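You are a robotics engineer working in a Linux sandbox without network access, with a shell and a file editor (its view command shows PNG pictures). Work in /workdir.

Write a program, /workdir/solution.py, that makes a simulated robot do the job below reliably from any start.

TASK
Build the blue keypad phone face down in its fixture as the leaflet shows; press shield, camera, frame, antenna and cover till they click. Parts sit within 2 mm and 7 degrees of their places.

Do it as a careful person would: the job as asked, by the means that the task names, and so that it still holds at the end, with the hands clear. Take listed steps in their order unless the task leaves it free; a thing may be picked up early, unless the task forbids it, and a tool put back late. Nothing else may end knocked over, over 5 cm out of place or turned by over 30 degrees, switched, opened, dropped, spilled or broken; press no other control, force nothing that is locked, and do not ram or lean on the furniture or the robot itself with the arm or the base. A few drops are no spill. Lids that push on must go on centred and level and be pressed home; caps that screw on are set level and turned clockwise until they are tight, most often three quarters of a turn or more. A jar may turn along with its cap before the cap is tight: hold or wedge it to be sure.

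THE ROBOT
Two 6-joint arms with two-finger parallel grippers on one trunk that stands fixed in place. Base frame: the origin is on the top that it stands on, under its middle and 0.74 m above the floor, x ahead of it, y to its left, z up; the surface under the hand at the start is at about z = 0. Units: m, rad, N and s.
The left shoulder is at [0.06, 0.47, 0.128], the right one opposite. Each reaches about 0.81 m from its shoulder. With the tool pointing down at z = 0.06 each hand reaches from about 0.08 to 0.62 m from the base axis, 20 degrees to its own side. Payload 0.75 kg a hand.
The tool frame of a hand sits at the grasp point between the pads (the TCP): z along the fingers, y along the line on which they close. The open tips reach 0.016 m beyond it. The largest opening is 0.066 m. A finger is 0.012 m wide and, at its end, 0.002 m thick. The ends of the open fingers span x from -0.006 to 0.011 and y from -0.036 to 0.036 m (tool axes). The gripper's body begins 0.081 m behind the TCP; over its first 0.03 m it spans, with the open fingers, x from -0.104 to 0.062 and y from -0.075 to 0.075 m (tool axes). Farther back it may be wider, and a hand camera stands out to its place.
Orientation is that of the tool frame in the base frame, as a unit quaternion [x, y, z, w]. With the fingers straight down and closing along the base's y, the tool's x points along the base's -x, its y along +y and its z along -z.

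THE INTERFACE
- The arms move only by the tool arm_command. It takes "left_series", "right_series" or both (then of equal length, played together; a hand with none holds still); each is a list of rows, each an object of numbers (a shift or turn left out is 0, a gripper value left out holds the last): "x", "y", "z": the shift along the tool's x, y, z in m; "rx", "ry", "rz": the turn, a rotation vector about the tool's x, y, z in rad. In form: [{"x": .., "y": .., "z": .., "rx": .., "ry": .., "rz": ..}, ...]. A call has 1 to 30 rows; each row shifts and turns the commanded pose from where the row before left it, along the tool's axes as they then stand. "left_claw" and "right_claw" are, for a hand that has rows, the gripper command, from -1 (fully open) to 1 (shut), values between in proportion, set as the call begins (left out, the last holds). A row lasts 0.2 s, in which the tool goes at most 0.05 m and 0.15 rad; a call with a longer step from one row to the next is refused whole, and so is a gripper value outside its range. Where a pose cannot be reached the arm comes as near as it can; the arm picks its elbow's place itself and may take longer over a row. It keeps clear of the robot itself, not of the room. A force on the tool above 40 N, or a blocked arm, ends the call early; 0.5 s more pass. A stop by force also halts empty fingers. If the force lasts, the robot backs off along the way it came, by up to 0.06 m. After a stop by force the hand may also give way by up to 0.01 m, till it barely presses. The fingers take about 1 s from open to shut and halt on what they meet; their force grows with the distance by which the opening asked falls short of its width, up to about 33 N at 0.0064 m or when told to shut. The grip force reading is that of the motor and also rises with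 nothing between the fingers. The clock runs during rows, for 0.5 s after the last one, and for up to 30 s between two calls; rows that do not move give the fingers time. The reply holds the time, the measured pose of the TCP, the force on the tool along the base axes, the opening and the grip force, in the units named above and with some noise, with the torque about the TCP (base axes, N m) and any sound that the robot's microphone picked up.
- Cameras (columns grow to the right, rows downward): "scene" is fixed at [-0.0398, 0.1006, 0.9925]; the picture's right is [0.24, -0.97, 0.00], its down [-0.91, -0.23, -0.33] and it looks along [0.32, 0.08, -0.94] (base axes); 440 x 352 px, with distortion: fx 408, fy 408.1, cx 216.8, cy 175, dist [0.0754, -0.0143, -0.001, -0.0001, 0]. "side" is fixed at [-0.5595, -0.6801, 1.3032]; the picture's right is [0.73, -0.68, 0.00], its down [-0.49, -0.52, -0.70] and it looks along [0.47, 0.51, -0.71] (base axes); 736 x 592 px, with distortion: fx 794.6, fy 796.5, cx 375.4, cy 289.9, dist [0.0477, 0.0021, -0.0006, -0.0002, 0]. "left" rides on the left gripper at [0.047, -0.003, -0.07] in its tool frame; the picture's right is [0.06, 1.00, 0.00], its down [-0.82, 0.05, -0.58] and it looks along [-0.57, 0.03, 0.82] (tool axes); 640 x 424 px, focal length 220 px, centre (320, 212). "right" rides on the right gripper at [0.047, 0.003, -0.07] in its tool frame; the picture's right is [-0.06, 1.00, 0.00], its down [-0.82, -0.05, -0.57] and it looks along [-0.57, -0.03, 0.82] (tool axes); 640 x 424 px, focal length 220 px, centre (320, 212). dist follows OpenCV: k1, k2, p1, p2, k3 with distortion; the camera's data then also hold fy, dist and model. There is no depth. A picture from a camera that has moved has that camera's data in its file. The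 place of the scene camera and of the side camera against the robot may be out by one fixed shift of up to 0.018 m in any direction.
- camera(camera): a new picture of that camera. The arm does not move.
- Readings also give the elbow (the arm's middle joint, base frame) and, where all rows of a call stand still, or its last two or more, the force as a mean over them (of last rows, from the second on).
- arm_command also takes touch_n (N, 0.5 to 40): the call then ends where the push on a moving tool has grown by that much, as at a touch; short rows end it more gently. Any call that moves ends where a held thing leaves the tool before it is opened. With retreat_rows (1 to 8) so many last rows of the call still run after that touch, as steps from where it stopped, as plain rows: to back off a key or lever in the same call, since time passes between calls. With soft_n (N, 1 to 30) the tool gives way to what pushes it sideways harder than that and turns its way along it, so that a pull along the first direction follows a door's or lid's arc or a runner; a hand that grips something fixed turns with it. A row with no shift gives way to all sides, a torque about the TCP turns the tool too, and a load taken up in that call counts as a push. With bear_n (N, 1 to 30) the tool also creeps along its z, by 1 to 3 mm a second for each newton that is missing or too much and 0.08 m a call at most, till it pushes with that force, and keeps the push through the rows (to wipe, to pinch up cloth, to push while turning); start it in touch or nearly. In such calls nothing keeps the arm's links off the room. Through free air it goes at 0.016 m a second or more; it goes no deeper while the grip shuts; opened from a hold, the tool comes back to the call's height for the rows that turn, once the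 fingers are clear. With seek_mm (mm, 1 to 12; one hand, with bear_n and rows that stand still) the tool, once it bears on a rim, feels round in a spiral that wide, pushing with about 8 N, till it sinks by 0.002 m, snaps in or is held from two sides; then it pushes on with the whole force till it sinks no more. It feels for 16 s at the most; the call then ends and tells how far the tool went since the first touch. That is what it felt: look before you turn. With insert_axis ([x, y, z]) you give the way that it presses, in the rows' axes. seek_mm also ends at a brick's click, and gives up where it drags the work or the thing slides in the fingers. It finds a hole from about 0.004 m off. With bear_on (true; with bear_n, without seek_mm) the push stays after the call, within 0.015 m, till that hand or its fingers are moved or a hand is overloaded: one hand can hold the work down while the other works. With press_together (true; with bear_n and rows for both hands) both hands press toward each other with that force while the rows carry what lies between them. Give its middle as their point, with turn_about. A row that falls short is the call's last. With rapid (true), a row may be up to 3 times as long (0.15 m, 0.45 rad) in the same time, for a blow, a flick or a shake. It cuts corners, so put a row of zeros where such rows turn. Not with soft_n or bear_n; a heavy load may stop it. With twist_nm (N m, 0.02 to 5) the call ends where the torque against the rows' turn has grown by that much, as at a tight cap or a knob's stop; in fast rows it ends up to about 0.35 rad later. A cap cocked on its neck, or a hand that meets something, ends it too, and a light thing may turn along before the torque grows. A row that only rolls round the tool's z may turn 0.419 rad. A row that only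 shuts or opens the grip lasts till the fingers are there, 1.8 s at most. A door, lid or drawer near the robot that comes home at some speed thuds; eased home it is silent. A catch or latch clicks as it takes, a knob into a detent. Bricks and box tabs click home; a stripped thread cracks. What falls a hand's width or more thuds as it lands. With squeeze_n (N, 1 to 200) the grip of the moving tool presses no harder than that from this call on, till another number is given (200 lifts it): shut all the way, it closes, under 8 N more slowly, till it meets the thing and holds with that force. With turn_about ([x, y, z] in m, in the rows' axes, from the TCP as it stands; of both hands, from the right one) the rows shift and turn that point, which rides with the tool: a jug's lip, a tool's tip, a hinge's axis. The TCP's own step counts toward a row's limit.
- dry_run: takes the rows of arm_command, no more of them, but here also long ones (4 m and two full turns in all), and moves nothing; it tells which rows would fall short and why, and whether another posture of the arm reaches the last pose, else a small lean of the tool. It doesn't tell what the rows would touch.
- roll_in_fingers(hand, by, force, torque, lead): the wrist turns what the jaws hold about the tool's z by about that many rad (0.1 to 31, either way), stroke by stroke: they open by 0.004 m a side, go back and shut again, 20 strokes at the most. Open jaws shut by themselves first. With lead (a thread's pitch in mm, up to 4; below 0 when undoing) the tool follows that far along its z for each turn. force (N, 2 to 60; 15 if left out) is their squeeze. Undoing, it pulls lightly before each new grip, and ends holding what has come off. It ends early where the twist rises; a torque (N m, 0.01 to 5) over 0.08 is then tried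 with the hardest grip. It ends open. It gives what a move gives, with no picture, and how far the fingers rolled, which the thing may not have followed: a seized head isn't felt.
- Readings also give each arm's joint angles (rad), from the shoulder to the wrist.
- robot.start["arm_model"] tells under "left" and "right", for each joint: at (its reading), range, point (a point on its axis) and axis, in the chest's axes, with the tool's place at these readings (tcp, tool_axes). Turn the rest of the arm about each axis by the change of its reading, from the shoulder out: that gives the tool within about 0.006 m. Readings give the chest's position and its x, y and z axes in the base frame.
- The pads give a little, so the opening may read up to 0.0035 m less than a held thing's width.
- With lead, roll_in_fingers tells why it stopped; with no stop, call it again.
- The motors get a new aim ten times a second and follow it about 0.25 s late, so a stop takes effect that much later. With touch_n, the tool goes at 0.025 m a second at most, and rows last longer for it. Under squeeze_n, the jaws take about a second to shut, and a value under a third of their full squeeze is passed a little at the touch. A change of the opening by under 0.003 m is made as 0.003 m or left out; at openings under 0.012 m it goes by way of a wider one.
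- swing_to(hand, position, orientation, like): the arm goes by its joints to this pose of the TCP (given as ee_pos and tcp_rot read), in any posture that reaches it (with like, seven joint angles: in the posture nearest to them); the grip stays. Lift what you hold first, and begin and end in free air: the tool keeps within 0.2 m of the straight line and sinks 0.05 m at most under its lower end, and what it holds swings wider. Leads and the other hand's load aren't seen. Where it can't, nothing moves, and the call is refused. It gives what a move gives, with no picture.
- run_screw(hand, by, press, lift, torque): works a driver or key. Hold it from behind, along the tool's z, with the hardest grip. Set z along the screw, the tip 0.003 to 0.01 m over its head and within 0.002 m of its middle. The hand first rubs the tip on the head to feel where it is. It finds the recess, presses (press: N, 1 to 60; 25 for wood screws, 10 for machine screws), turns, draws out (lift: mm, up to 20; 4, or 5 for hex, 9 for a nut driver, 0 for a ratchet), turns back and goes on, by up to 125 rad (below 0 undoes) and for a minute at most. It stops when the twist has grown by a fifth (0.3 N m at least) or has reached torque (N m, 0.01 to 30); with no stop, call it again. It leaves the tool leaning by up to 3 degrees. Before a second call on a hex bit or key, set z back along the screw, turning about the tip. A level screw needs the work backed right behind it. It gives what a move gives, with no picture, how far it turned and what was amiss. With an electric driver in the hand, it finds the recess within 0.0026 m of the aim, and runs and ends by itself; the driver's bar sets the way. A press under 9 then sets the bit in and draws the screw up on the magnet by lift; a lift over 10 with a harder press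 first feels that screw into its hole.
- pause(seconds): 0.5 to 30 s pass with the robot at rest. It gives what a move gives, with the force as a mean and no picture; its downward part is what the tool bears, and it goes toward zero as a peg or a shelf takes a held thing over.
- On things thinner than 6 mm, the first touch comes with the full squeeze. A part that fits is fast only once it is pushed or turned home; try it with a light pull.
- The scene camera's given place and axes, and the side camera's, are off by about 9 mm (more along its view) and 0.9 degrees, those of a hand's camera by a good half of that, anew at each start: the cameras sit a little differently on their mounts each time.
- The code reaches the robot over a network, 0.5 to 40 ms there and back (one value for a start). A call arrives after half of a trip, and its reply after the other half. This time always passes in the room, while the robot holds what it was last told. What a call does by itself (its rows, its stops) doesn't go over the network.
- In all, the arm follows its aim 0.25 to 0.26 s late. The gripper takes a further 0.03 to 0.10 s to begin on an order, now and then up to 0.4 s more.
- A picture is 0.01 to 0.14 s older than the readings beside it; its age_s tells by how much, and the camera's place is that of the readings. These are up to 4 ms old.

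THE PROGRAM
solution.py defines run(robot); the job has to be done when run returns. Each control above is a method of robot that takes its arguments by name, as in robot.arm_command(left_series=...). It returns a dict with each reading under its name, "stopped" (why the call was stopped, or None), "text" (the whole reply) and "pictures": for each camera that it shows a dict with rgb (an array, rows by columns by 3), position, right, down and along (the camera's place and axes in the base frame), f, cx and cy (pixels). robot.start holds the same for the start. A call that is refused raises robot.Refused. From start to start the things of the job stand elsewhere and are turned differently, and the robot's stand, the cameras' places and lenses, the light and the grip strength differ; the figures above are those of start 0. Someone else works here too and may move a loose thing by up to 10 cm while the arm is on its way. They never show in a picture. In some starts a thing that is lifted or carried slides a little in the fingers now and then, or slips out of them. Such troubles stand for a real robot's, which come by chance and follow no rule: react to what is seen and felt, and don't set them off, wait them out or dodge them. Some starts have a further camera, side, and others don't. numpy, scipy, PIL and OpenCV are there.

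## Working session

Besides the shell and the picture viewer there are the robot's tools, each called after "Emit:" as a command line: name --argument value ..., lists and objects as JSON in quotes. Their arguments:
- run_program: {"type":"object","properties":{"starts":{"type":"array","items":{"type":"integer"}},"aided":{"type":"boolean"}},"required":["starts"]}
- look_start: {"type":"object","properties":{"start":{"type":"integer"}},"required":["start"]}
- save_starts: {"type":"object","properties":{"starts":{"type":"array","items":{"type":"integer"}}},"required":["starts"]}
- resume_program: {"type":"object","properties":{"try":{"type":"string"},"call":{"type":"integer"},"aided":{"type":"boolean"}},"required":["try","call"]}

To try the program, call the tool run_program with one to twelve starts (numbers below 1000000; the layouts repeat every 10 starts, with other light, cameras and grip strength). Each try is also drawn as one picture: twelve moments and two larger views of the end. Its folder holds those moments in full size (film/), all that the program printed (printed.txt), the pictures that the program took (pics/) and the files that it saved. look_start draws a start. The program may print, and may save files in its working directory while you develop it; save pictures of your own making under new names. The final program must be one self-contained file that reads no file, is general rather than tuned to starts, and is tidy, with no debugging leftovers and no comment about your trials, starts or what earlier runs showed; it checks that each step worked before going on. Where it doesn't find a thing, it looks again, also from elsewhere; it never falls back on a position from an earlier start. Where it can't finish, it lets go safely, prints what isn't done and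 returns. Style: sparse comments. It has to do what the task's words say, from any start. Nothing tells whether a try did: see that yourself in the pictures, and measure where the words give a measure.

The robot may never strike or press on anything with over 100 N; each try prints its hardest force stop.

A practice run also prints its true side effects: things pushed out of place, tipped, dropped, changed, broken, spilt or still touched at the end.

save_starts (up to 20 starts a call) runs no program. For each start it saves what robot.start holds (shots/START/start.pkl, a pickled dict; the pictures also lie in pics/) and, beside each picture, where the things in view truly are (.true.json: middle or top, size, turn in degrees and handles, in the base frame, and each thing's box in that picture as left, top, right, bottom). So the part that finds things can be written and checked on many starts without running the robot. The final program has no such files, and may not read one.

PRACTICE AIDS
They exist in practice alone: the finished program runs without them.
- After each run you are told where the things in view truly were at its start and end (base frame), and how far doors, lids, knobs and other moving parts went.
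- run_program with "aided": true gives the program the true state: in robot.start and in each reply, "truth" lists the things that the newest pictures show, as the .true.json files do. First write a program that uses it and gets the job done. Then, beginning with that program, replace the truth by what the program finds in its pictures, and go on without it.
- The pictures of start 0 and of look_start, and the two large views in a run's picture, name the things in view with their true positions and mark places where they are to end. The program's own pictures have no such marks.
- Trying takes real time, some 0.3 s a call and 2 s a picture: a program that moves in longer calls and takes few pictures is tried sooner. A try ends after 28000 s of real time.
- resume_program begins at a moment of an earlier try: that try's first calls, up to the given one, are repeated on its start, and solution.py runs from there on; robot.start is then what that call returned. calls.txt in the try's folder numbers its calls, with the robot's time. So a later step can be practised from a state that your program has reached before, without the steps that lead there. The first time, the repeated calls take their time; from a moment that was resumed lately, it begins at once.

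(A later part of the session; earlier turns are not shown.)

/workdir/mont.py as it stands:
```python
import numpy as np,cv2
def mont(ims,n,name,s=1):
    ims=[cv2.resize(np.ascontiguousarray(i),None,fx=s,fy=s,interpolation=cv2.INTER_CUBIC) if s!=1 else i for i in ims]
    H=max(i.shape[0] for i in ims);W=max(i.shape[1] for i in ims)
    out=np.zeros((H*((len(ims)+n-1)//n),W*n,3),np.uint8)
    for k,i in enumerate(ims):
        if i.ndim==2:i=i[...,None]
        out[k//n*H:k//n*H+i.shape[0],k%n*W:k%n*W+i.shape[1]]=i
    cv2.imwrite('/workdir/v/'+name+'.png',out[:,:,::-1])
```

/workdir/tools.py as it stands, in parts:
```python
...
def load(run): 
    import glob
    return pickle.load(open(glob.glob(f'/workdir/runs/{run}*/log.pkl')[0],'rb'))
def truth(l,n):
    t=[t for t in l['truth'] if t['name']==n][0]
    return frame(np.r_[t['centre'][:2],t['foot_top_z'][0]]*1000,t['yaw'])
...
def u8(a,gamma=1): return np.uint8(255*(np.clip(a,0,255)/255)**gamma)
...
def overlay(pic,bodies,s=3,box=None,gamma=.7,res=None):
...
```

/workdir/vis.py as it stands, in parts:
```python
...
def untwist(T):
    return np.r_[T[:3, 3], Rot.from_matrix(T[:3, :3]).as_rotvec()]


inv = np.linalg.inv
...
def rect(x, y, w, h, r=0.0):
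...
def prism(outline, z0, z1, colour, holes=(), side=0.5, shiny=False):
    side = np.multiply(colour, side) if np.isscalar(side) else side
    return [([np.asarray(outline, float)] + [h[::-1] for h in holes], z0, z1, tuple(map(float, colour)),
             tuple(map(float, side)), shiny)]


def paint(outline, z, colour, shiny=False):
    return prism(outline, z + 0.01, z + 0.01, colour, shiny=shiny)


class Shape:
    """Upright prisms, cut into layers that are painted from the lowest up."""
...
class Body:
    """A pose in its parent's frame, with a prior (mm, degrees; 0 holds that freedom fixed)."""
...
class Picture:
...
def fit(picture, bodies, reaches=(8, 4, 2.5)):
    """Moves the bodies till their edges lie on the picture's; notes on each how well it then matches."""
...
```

```bash
cd /workdir; cat vis.py; cat e4.py; ls runs
```

```text
import cv2
import numpy as np
from scipy.spatial.transform import Rotation as Rot


def frame(p=(0, 0, 0), yaw=0.0):
    T = np.eye(4)
    T[:3, :3] = Rot.from_euler('z', yaw, degrees=True).as_matrix()
    T[:3, 3] = p
    return T


def twist(v):
    T = np.eye(4)
    T[:3, :3] = Rot.from_rotvec(v[3:]).as_matrix()
    T[:3, 3] = v[:3]
    return T


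def untwist(T):
    return np.r_[T[:3, 3], Rot.from_matrix(T[:3, :3]).as_rotvec()]


inv = np.linalg.inv


def moved(T, points):
    return np.asarray(points, float) @ T[:3, :3].T + T[:3, 3]


def heading(T):
    return np.degrees(np.arctan2(T[1, 0], T[0, 0]))


def rect(x, y, w, h, r=0.0):
    n = 1 if r == 0 else 3 if r < 1.6 else 7
    points = []
    for k, (sx, sy) in enumerate([(1, 1), (-1, 1), (-1, -1), (1, -1)]):
        for a in np.linspace(k * np.pi / 2, (k + 1) * np.pi / 2, n):
            points.append((x + sx * (w / 2 - r) + r * np.cos(a), y + sy * (h / 2 - r) + r * np.sin(a)))
    return np.array(points)


def disc(x, y, d):
    a = np.linspace(0, 2 * np.pi, 24 if d > 5 else 12, endpoint=False)
    return np.c_[x + d / 2 * np.cos(a), y + d / 2 * np.sin(a)]


def prism(outline, z0, z1, colour, holes=(), side=0.5, shiny=False):
    side = np.multiply(colour, side) if np.isscalar(side) else side
    return [([np.asarray(outline, float)] + [h[::-1] for h in holes], z0, z1, tuple(map(float, colour)),
             tuple(map(float, side)), shiny)]


def paint(outline, z, colour, shiny=False):
    return prism(outline, z + 0.01, z + 0.01, colour, shiny=shiny)


class Shape:
    """Upright prisms, cut into layers that are painted from the lowest up."""

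    def __init__(self, prisms):
        self.layers, corners, following, n = [], [], [], 0
        for loops, z0, z1, top, side, shiny in prisms:
            ends = np.cumsum([0] + [len(l) for l in loops])
            xy = np.vstack(loops)
            step = np.concatenate([np.roll(np.arange(a, b), -1) for a, b in zip(ends, ends[1:])])
            cuts = np.linspace(z0, z1, 1 + max(1, int(np.ceil((z1 - z0) / 2.6))))
            for lo, hi in zip(cuts, cuts[1:]):
                corners.append(np.c_[xy, np.full(len(xy), lo), np.full(len(xy), hi)])
                following.append(step + n)
                self.layers.append((hi, n + ends, top if hi == z1 else None, side if hi > lo else None, shiny))
                n += len(xy)
        corners = np.vstack(corners)
        self.low, self.high, self.next = corners[:, :3], corners[:, [0, 1, 3]], np.concatenate(following)
        edge = self.low[self.next] - self.low
        self.outward = np.c_[edge[:, 1], -edge[:, 0], np.zeros(n)]


class Body:
    """A pose in its parent's frame, with a prior (mm, degrees; 0 holds that freedom fixed)."""

    def __init__(self, parent, pose, sigma=(0,) * 6, shape=None, rank=0):
        self.parent, self.pose, self.prior, self.shape, self.rank = parent, pose.copy(), pose.copy(), shape, rank
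        self.sigma = np.array(sigma, float) * np.r_[1, 1, 1, [np.pi / 180] * 3]
        self.match, self.seen = 0.0, 0

    def chain(self):
        return [self] + (self.parent.chain() if self.parent else [])

    def placed(self):
        return self.parent.placed() @ self.pose if self.parent else self.pose


class Picture:
    def __init__(self, shot):
        self.rgb = shot['rgb'].astype(np.float32)
        self.f, self.centre = shot['f'], np.array([shot['cx'] - 0.5, shot['cy'] - 0.5])
        self.size = np.array(self.rgb.shape[1::-1])
        self.pose = np.eye(4)
        self.pose[:3, :3] = Rot.from_matrix(np.c_[shot['right'], shot['down'], shot['along']]).as_matrix()
        self.pose[:3, 3] = np.multiply(shot['position'], 1000)
        self.hidden = np.zeros(self.rgb.shape[:2], np.uint8)

    def project(self, points):
        return points[..., :2] / np.maximum(points[..., 2:], 5) * self.f + self.centre

    def rays(self, pixels):
        return np.c_[(pixels - self.centre) / self.f, np.ones(len(pixels))]


def render(picture, bodies, fine=4):
    """Colours of the bodies as the picture should show them, and which layer owns each pixel."""
    jobs, spread = [], []
    for body in bodies:
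        shape, T = body.shape, body.placed()
        if shape is None:
            continue
        eye = inv(T)[:3, 3]
        low, high = picture.project(moved(T, shape.low)), picture.project(moved(T, shape.high))
        quads = np.stack([low, low[shape.next], high[shape.next], high], 1)
        facing = ((eye - shape.low) * shape.outward).sum(1) > 0
        spread += [low, high]
        jobs += [((body.rank, layer[0] - eye[2] if body.rank else layer[0]), body, layer, quads, facing)
                 for layer in shape.layers]
    spread = np.vstack(spread)
    corner = np.clip(spread.min(0) - 8, 0, picture.size - 16).astype(int)
    w, h = np.clip(spread.max(0) + 8, corner + 16, picture.size).astype(int) - corner
    canvas = np.full((h * fine, w * fine, 3), 100, np.uint8)
    owner = np.zeros((h, w), np.uint16)
    jobs.sort(key=lambda job: job[0])
    for k, (_, body, (z, ends, top, side, _), quads, facing) in enumerate(jobs, 1):
        mine = quads[ends[0]:ends[-1]] - corner
        faces = []
        if side and facing[ends[0]:ends[-1]].any():
            faces.append((mine[facing[ends[0]:ends[-1]]], side))
        if top:
            faces.append((np.split(mine[:, 3], ends[1:-1] - ends[0]), top))
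        for loops, colour in faces:
            cv2.fillPoly(canvas, [np.int32(((l + 0.5) * fine - 0.5) * 16) for l in loops], colour, shift=4)
            cv2.fillPoly(owner, [np.int32(l * 16) for l in loops], k, shift=4)
    colours = cv2.resize(canvas, (w, h), interpolation=cv2.INTER_AREA).astype(np.float32)
    return colours, owner, corner, [None] + [(job[1], job[2][0], job[2][4]) for job in jobs]


def slopes(image, pixels, normals, taps):
    along = normals[:, ::-1] * [-1, 1]
    total = 0
    for side in (-1, 0, 1):
        grid = np.float32(pixels[:, None] + side * along[:, None] + taps[:, None] * normals[:, None])
        total = total + cv2.remap(image, grid[..., 0], grid[..., 1], cv2.INTER_CUBIC, borderMode=cv2.BORDER_REPLICATE)
    return (total[:, 2:] - total[:, :-2]) / 3


def model_edges(picture, bodies, blur):
    colours, owner, corner, layers = render(picture, bodies)
    colours = cv2.GaussianBlur(colours, (0, 0), blur)
    gx, gy = (cv2.Sobel(colours, -1, *d, scale=1 / 8) for d in ((1, 0), (0, 1)))
    xx, yy, xy = ((a * b).sum(2) for a, b in ((gx, gx), (gy, gy), (gx, gy)))
    strength = np.sqrt(xx + yy)
    h, w = owner.shape
    free = cv2.dilate(picture.hidden, np.ones((5, 5), np.uint8))[corner[1]:corner[1] + h, corner[0]:corner[0] + w] == 0
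    cells = (strength * free)[2:2 + (h - 4) // 3 * 3, 2:2 + (w - 4) // 3 * 3]
    cells = cells.reshape(len(cells) // 3, 3, -1, 3).transpose(0, 2, 1, 3).reshape(len(cells) // 3, -1, 9)
    row, col = np.nonzero(cells.max(2) > 8 / blur)
    best = cells[row, col].argmax(1)
    v, u = 2 + 3 * row + best // 3, 2 + 3 * col + best % 3
    angle = 0.5 * np.arctan2(2 * xy[v, u], xx[v, u] - yy[v, u])
    du, dv = np.rint(np.cos(angle)).astype(int), np.rint(np.sin(angle)).astype(int)
    front = cv2.dilate(owner, np.ones((3, 3), np.uint8))[v, u]
    keep = (strength[v, u] >= np.maximum(strength[v + dv, u + du], strength[v - dv, u - du])) & (front > 0)
    u, v, angle, front = u[keep], v[keep], angle[keep], front[keep]
    loose = np.array([True] + [layer[2] for layer in layers[1:]])[owner]
    loose = cv2.dilate(loose.astype(np.uint8), np.ones((3, 3), np.uint8))[v, u] > 0
    return colours, corner, np.c_[u, v].astype(float), np.c_[np.cos(angle), np.sin(angle)], \
        [layers[k] for k in front], loose


def edge_offsets(image, colours, corner, pixels, normals, loose, reach, blur):
    """For each model edge, the three likeliest offsets to the picture's edge, and how well each matches."""
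    step = 0.5 if blur < 1 else 1.0
    half, shifts = int(round(3 * max(blur, 0.8) / step)), int(reach / step)
    model = slopes(colours, pixels, normals, step * np.arange(-half - 1, half + 2))
    real = slopes(image, pixels + corner, normals, step * np.arange(-half - shifts - 1, half + shifts + 2))
    window = np.hanning(2 * half + 5)[2:-2].astype(np.float32)
    real = np.lib.stride_tricks.sliding_window_view(real, 2 * half + 1, axis=1)
    product = np.einsum('nsct,ntc->ns', real, model * window[:, None])
    energy = np.einsum('nsct,nsct,t->ns', real, real, window)
    norm = np.sqrt(np.einsum('ntc,ntc,t->n', model, model, window))[:, None]
    score = product / norm / np.sqrt(energy + (0.06 * norm) ** 2 + 150)
    score[loose] = np.maximum(score[loose], -0.9 * score[loose])
    a, b, c = score[:, :-2], score[:, 1:-1], score[:, 2:]
    peaks = np.where((b > a) & (b >= c), np.maximum(b, 0), 0)
    best = np.argsort(-peaks, axis=1)[:, :3]
    a, b, c, quality = (np.take_along_axis(x, best, 1) for x in (a, b, c, peaks))
    return step * (best + 1 - shifts + np.clip(0.5 * (a - c) / np.minimum(a - 2 * b + c, -1e-6), -1, 1)), quality


def fit(picture, bodies, reaches=(8, 4, 2.5)):
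    """Moves the bodies till their edges lie on the picture's; notes on each how well it then matches."""
    free = [b for b in dict.fromkeys(x for body in bodies for x in body.chain()) if b.sigma.any()]
    sigma = np.concatenate([b.sigma for b in free] + [[]])
    for reach in reaches:
        blur = 0.65 if reach <= 5 else reach / 7
        image = picture.rgb if blur < 1 else cv2.GaussianBlur(picture.rgb, (0, 0), np.sqrt(blur ** 2 - 0.4))
        colours, corner, pixels, normals, layers, loose = model_edges(picture, bodies, blur)
        for body in bodies:
            body.match, body.seen = 0.0, 0
        if len(pixels) < 6:
            return None
        offsets, quality = edge_offsets(image, colours, corner, pixels, normals, loose, reach, blur)
        rays = picture.rays(pixels + corner)
        owner = np.array([bodies.index(layer[0]) for layer in layers])
        heights = np.array([layer[1] for layer in layers])
        J = np.zeros((len(pixels), len(sigma)))
        for k in np.unique(owner):
            mine, T = owner == k, bodies[k].placed()
            points = rays[mine] * ((heights[mine] + T[:3, 2] @ T[:3, 3]) / (rays[mine] @ T[:3, 2]))[:, None]
            pull = np.c_[normals[mine], -(normals[mine] * rays[mine, :2]).sum(1)] * picture.f / points[:, 2:]
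            for link in bodies[k].chain():
                if link in free:
                    A, i = link.placed(), 6 * free.index(link)
                    local = pull @ A[:3, :3]
                    J[mine, i:i + 6] = np.c_[local, np.cross(moved(inv(A), points), local)]
        J *= sigma
        pulled = np.concatenate([untwist(inv(b.prior) @ b.pose) for b in free] + [[]]) / np.maximum(sigma, 1e-9)
        pulled[sigma == 0] = 0
        change = np.zeros(len(sigma))
        for spread in np.geomspace(reach / 1.6, 0.6 * blur + 0.1, 12):
            belief = quality ** 4 * np.exp(-0.5 * ((offsets - (J @ change)[:, None]) / spread) ** 2)
            sure = belief.sum(1)
            aim = (belief * offsets).sum(1) / (sure + 1e-12)
            weight = sure / (sure + 0.15) / (spread + 0.5) ** 2
            H = (J.T * weight) @ J + np.eye(len(sigma))
            change = np.linalg.solve(H, (J.T * weight) @ aim - pulled)
        for i, body in enumerate(free):
            body.pose = body.pose @ twist((change * sigma)[6 * i:6 * i + 6])
        agree = (quality * (np.abs(offsets - (J @ change)[:, None]) < 0.9)).max(1)
        for k in np.unique(owner):
            bodies[k].match, bodies[k].seen = agree[owner == k].mean(), (owner == k).sum()
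    return dict(pixels=pixels + corner, normals=normals, J=J, H=H, weight=weight, residual=aim - J @ change,
                agree=agree, owner=owner, aim=aim)
def run(robot):
    d=Dev(robot)
    def view(h,tag,c,yaw,pitch,ang,z=.058,roll=0):
        T=tool([0,0,z],yaw,pitch,roll);o=T[:3,:3]@[.047,0,-.07]
        ray=T[:3,:3]@[-np.sin(np.radians(ang)),0,np.cos(np.radians(ang))]
        T[:2,3]=np.array(c[:2])-o[:2]-ray[:2]*(.015-z-o[2])/ray[2]
        q=ik(h,T);q0=ik(h,d.cmd[h])
        if q is None or abs(q[5])>2.95 or abs(q[5]-q0[5])>3 or abs(q[3])>1.5: print('skip',tag,yaw,pitch);return
        if d.go(h,T,lin=.05) is None: return
        d.shot(h,tag)
    t=d.truth
    for n in ['front shell','green main board','inner frame','back cover']:
        if n not in t: continue
        for yaw,pitch,ang in[(0,0,10),(0,25,14)]: view('left',n,t[n]['centre'],t[n]['yaw']+90+yaw,pitch,ang)
    for n in ['inner frame','green main board','front shell']:
        if n not in t: continue
        for yaw,pitch,ang in[(80,-15,18),(150,-12,15),(80,10,15)]: view('left',n,t[n]['centre'],t[n]['yaw']+90+yaw,pitch,ang)
    d.go('right',tool([.25,-.2,.2],0))
    d.go('left',tool([.3,.25,.1],45))
    for yaw,pitch,ang,z in[(0,0,12,.08),(0,25,14,.05),(-45,0,15,.06),(-90,0,15,.06),(-90,25,20,.05),(-10,-10,15,.06),(45,-10,15,.06),(90,-15,22,.06)]:
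        view('left','fixture',[.30,.17],yaw,pitch,ang,z)
    d.go('left',tool([.3,.35,.2],0))
    for n in ['shield can','key sheet','display module','microphone','vibration motor','white battery','antenna block']:
        if n not in t: continue
        for yaw,pitch,ang in[(0,10,10),(90,15,12)]: view('right',n,t[n]['centre'],yaw,pitch,ang)
    d.save()
002_start0
003_start0
004_start0
005_start1
006_start16
006_start4
006_start7
```

```bash
cd /workdir; cat > t1.py <<'E'
from tools import *
L=load('003')
for i,l in enumerate(L): print(i,l['tag'],l['hand'],np.array(l['pic']['position'])*1000,np.array(l['pic']['along']))
mont([u8(L[i]['pic']['rgb'],.8) for i in (42,43,44,45,46,0)],2,'a',1.4)
E
python3 t1.py
```

```text
0 antenna block right [307.7  17.8 128.8] [ 0.58 -0.03 -0.82]
1 white battery right [306.2 -70.5 115.7] [ 0.57 -0.04 -0.82]
2 torch lamp right [237.3 -88.6 118. ] [ 0.57 -0.04 -0.82]
3 vibration motor right [237.3 -42.2 124.9] [ 0.57 -0.03 -0.82]
4 ringer speaker right [238.5  16.5 124.6] [ 0.57 -0.03 -0.82]
5 earpiece right [178.4  24.3 115.3] [ 0.57 -0.04 -0.82]
6 microphone right [175.4 -19.3 117.1] [ 0.57 -0.05 -0.82]
7 shield can right [174.6 -69.3 118.1] [ 0.57 -0.04 -0.82]
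8 camera module right [ 174.2 -116.4  119.2] [ 0.58 -0.04 -0.82]
9 key sheet right [109.2 -85.9 125.6] [ 0.58 -0.03 -0.81]
10 display module right [110.2   7.6 124. ] [ 0.58 -0.03 -0.81]
11 display module right [108.5 -43.2 115.9] [ 0.05  0.56 -0.82]
12 microphone right [174.6 -74.9 117.9] [ 0.04  0.56 -0.82]
13 vibration motor right [233.9 -94.1 119.5] [ 0.04  0.57 -0.82]
14 antenna block right [303.8 -36.5 122.5] [ 0.04  0.57 -0.82]
15 white battery right [ 301.8 -181.    84.4] [ 0.03  0.91 -0.42]
16 vibration motor right [ 236.2 -151.9   85.2] [ 0.03  0.91 -0.42]
17 shield can right [ 176.3 -184.7   87.5] [ 0.04  0.91 -0.42]
18 back cover left [460.9 437.1 122.2] [ 0.57  0.03 -0.82]
19 back cover left [461.6 393.8 121.4] [ 0.57  0.03 -0.82]
20 back cover left [460.6 354.5 120.5] [ 0.57  0.03 -0.82]
21 inner frame left [382.6 412.8 119.4] [ 0.57  0.04 -0.82]
22 inner frame left [378.8 376.5 123. ] [ 0.57  0.03 -0.82]
23 inner frame left [378.5 336.3 122.4] [ 0.57  0.04 -0.82]
24 green main board left [301.6 393.3 122.8] [ 0.57  0.04 -0.82]
25 green main board left [298.4 358.6 122.9] [ 0.58  0.04 -0.82]
26 green main board left [297.1 319.1 122.6] [ 0.57  0.04 -0.82]
27 front shell left [218.5 376.6 121.6] [ 0.58  0.04 -0.82]
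28 front shell left [216.2 340.2 121.5] [ 0.58  0.04 -0.82]
29 front shell left [217.4 300.6 119.4] [ 0.58  0.04 -0.82]
30 front shell left [217.1 340.4 122. ] [ 0.19 -0.54 -0.82]
31 front shell left [204.6 384.1 124.6] [ 0.19 -0.54 -0.82]
32 front shell left [191.5 433.  124.5] [ 0.19 -0.54 -0.82]
33 green main board left [297.  360.3 122.8] [ 0.19 -0.54 -0.82]
34 green main board left [284.9 403.3 121.8] [ 0.18 -0.54 -0.82]
35 green main board left [272.9 452.  122.9] [ 0.19 -0.54 -0.82]
36 inner frame left [375.2 379.6 122.1] [ 0.18 -0.54 -0.82]
37 inner frame left [366.8 424.6 119.9] [ 0.18 -0.54 -0.82]
38 inner frame left [353.  472.7 120.8] [ 0.18 -0.54 -0.82]
39 back cover left [458.4 398.3 122.7] [ 0.18 -0.54 -0.82]
40 back cover left [450.5 443.3 117.9] [ 0.18 -0.54 -0.82]
41 back cover left [436.9 490.9 117.9] [ 0.18 -0.54 -0.82]
42 fixture left [289.1 275.  121.1] [ 0.04 -0.57 -0.82]
43 fixture left [289.1 224.6 119.9] [ 0.04 -0.57 -0.82]
44 fixture left [291.4 175.4 119.9] [ 0.04 -0.56 -0.82]
45 fixture left [289.5 125.8 119.7] [ 0.04 -0.56 -0.83]
46 fixture left [291.7 167.1 115.2] [ 0.57  0.05 -0.82]
47 leaflet left [464.1 237.1 124.9] [ 0.97 -0.22 -0.08]
48 leaflet left [464.4 131.2 116.5] [ 0.97 -0.22 -0.09]
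49 leaflet left [462.5  29.3 114.8] [ 0.97 -0.22 -0.09]
50 leaflet left [506.   25.8 196.3] [ 0.97 -0.22 -0.09]
51 leaflet left [507.5 126.  186. ] [ 0.97 -0.22 -0.11]
52 leaflet left [506.3 235.4 192.2] [ 0.97 -0.22 -0.1 ]
53 leaflet left [546.9 127.6 277.9] [ 0.97 -0.22 -0.09]
```

View /workdir/v/a.png

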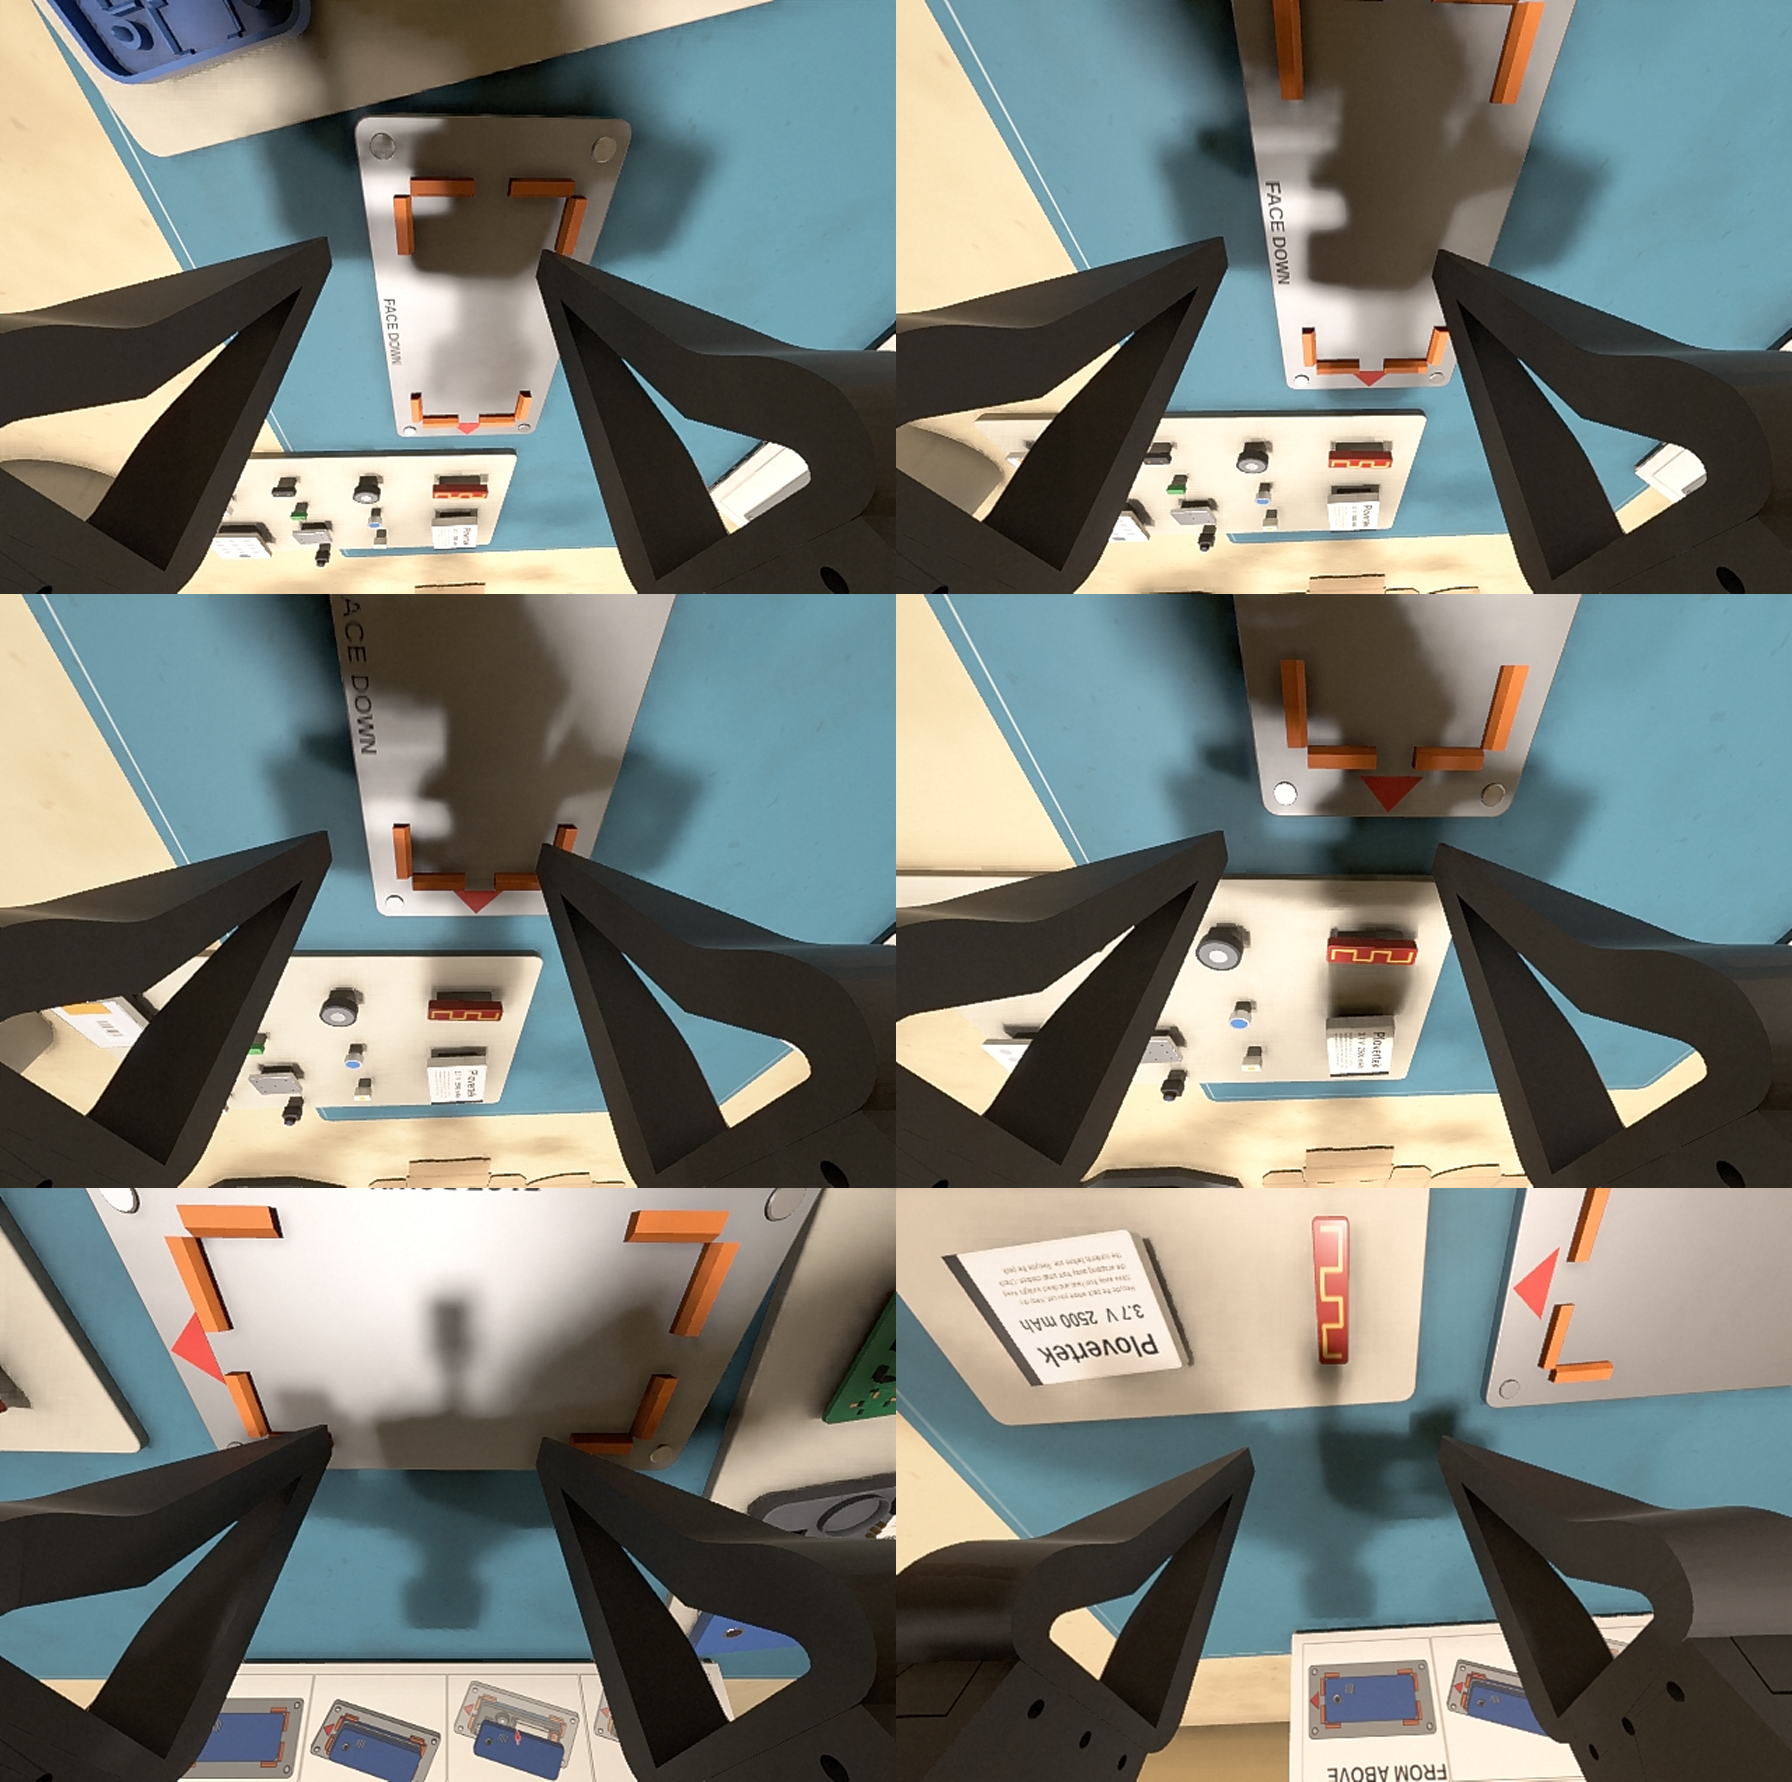

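View /workdir/start0/pics/000_side.png

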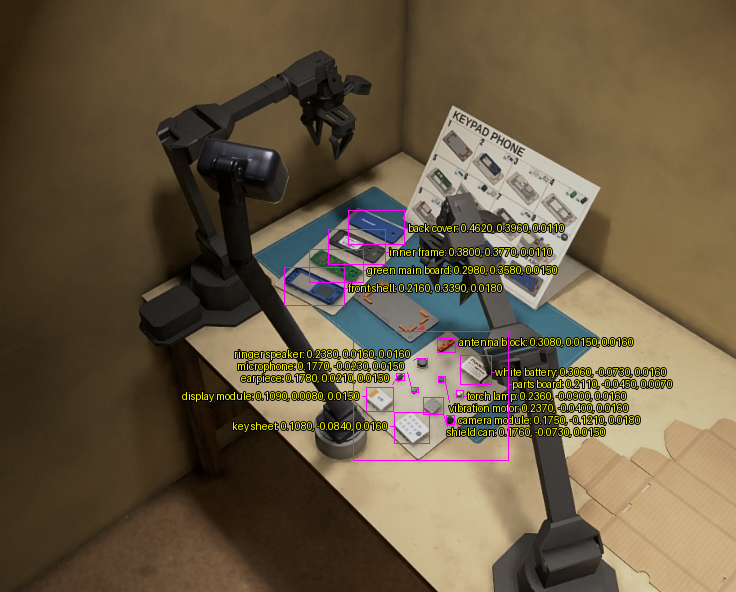

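```bash
cd /workdir; cat > t1.py <<'E'
from tools import *
L=load('003')
ims=[]
for i in (27,28,29,30,31,32):
    ims.append(u8(L[i]['pic']['rgb'],.65)[:240,90:560])
mont(ims,2,'a',2)
E
python3 t1.py
```

```text
(no output)
```

View /workdir/v/a.png

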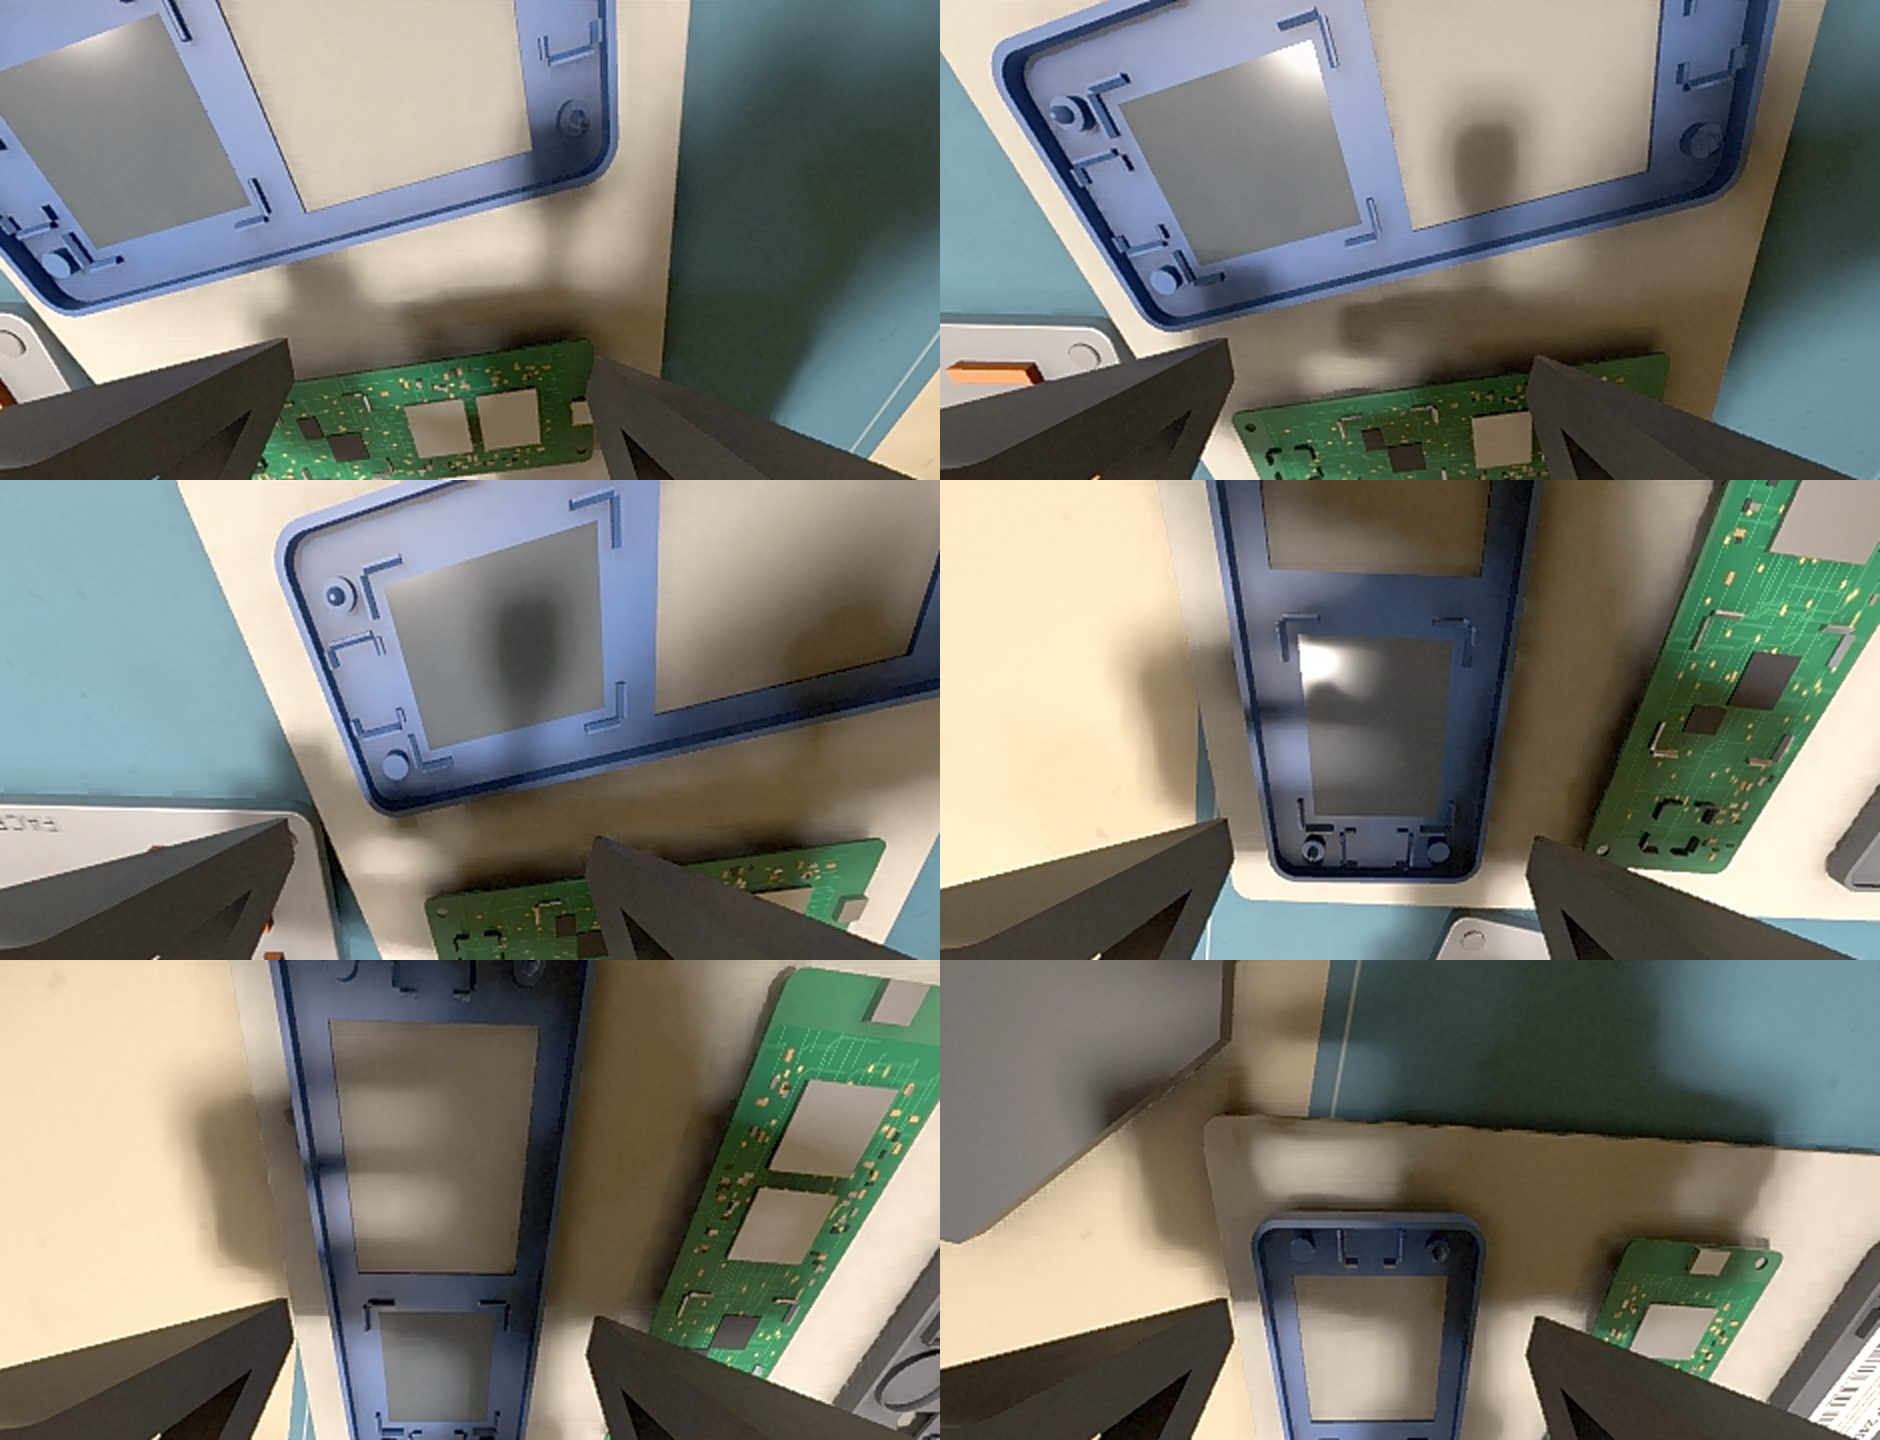

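```bash
cd /workdir; cat > m0.py <<'E'
from tools import *
class P(dict):
    __getattr__=dict.__getitem__
def brackets(x,y,w,h,lx,ly,t,z0,z1,colour,side=.5):
    out=[]
    for sx in(-1,1):
        for sy in(-1,1):
            out+=prism(rect(x+sx*(w-lx)/2,y+sy*(h+t)/2,lx,t),z0,z1,colour,side=side)
            out+=prism(rect(x+sx*(w+t)/2,y+sy*(h-ly)/2,t,ly),z0,z1,colour,side=side)
    return out
BLUE=(70,95,150)
def shell(p):
    o=rect(0,0,134,56,p.r)
    s=prism(o,0,p.floor,BLUE,[rect(p.kx,0,p.kw,p.kh)])
    s+=paint(rect(p.gx,0,p.gw,p.gh),p.floor,(95,100,95))
    s+=prism(o,p.floor,p.top,BLUE,[rect(0,0,134-2*p.wall,56-2*p.wall,p.r-p.wall)])
    return s
PS=dict(shell=P(r=8,floor=1.5,kx=-26.5,kw=51,kh=40,gx=30,gw=40,gh=32,top=10,wall=2))
E
cat > t1.py <<'E'
from m0 import *
import time
L=load('003')
ims=[]
for i in (27,28,29,30,31,32):
    pic=Picture(L[i]['pic'])
    g=pic.rgb.max(2);pic.hidden[165:]=1
    cam=Body(None,inv(pic.pose))
    b=Body(cam,truth(L[i],'front shell'),(4,4,4,2,2,3),Shape(shell(PS['shell'])))
    t=time.time();res=fit(pic,[b],(12,8,4,2.5));print(time.time()-t,b.match,b.seen,untwist(inv(b.prior)@b.pose)*[1,1,1,57.3,57.3,57.3])
    ims.append(overlay(pic,[b],2,(90,0,560,240),res=res))
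mont(ims,2,'a')
E
python3 t1.py
```

```text
0.06615185737609863 0.4470393 959 [ 3.14  3.3   0.71 -0.16  1.85  2.23]
0.06577038764953613 0.48031875 965 [1.52 2.62 0.01 2.41 0.96 2.05]
0.06995797157287598 0.4008187 1022 [-0.02  2.23  1.39 -0.58  0.89  1.81]
0.04653453826904297 0.5226192 513 [-3.79 -2.7   0.2  -5.24  1.12  2.39]
0.04250764846801758 0.4977769 536 [-2.72 -1.79 -0.99 -6.56  1.04  2.22]
0.028264760971069336 0.38059664 163 [-2.36 -1.25  0.82 -0.76 -1.61  1.79]
```

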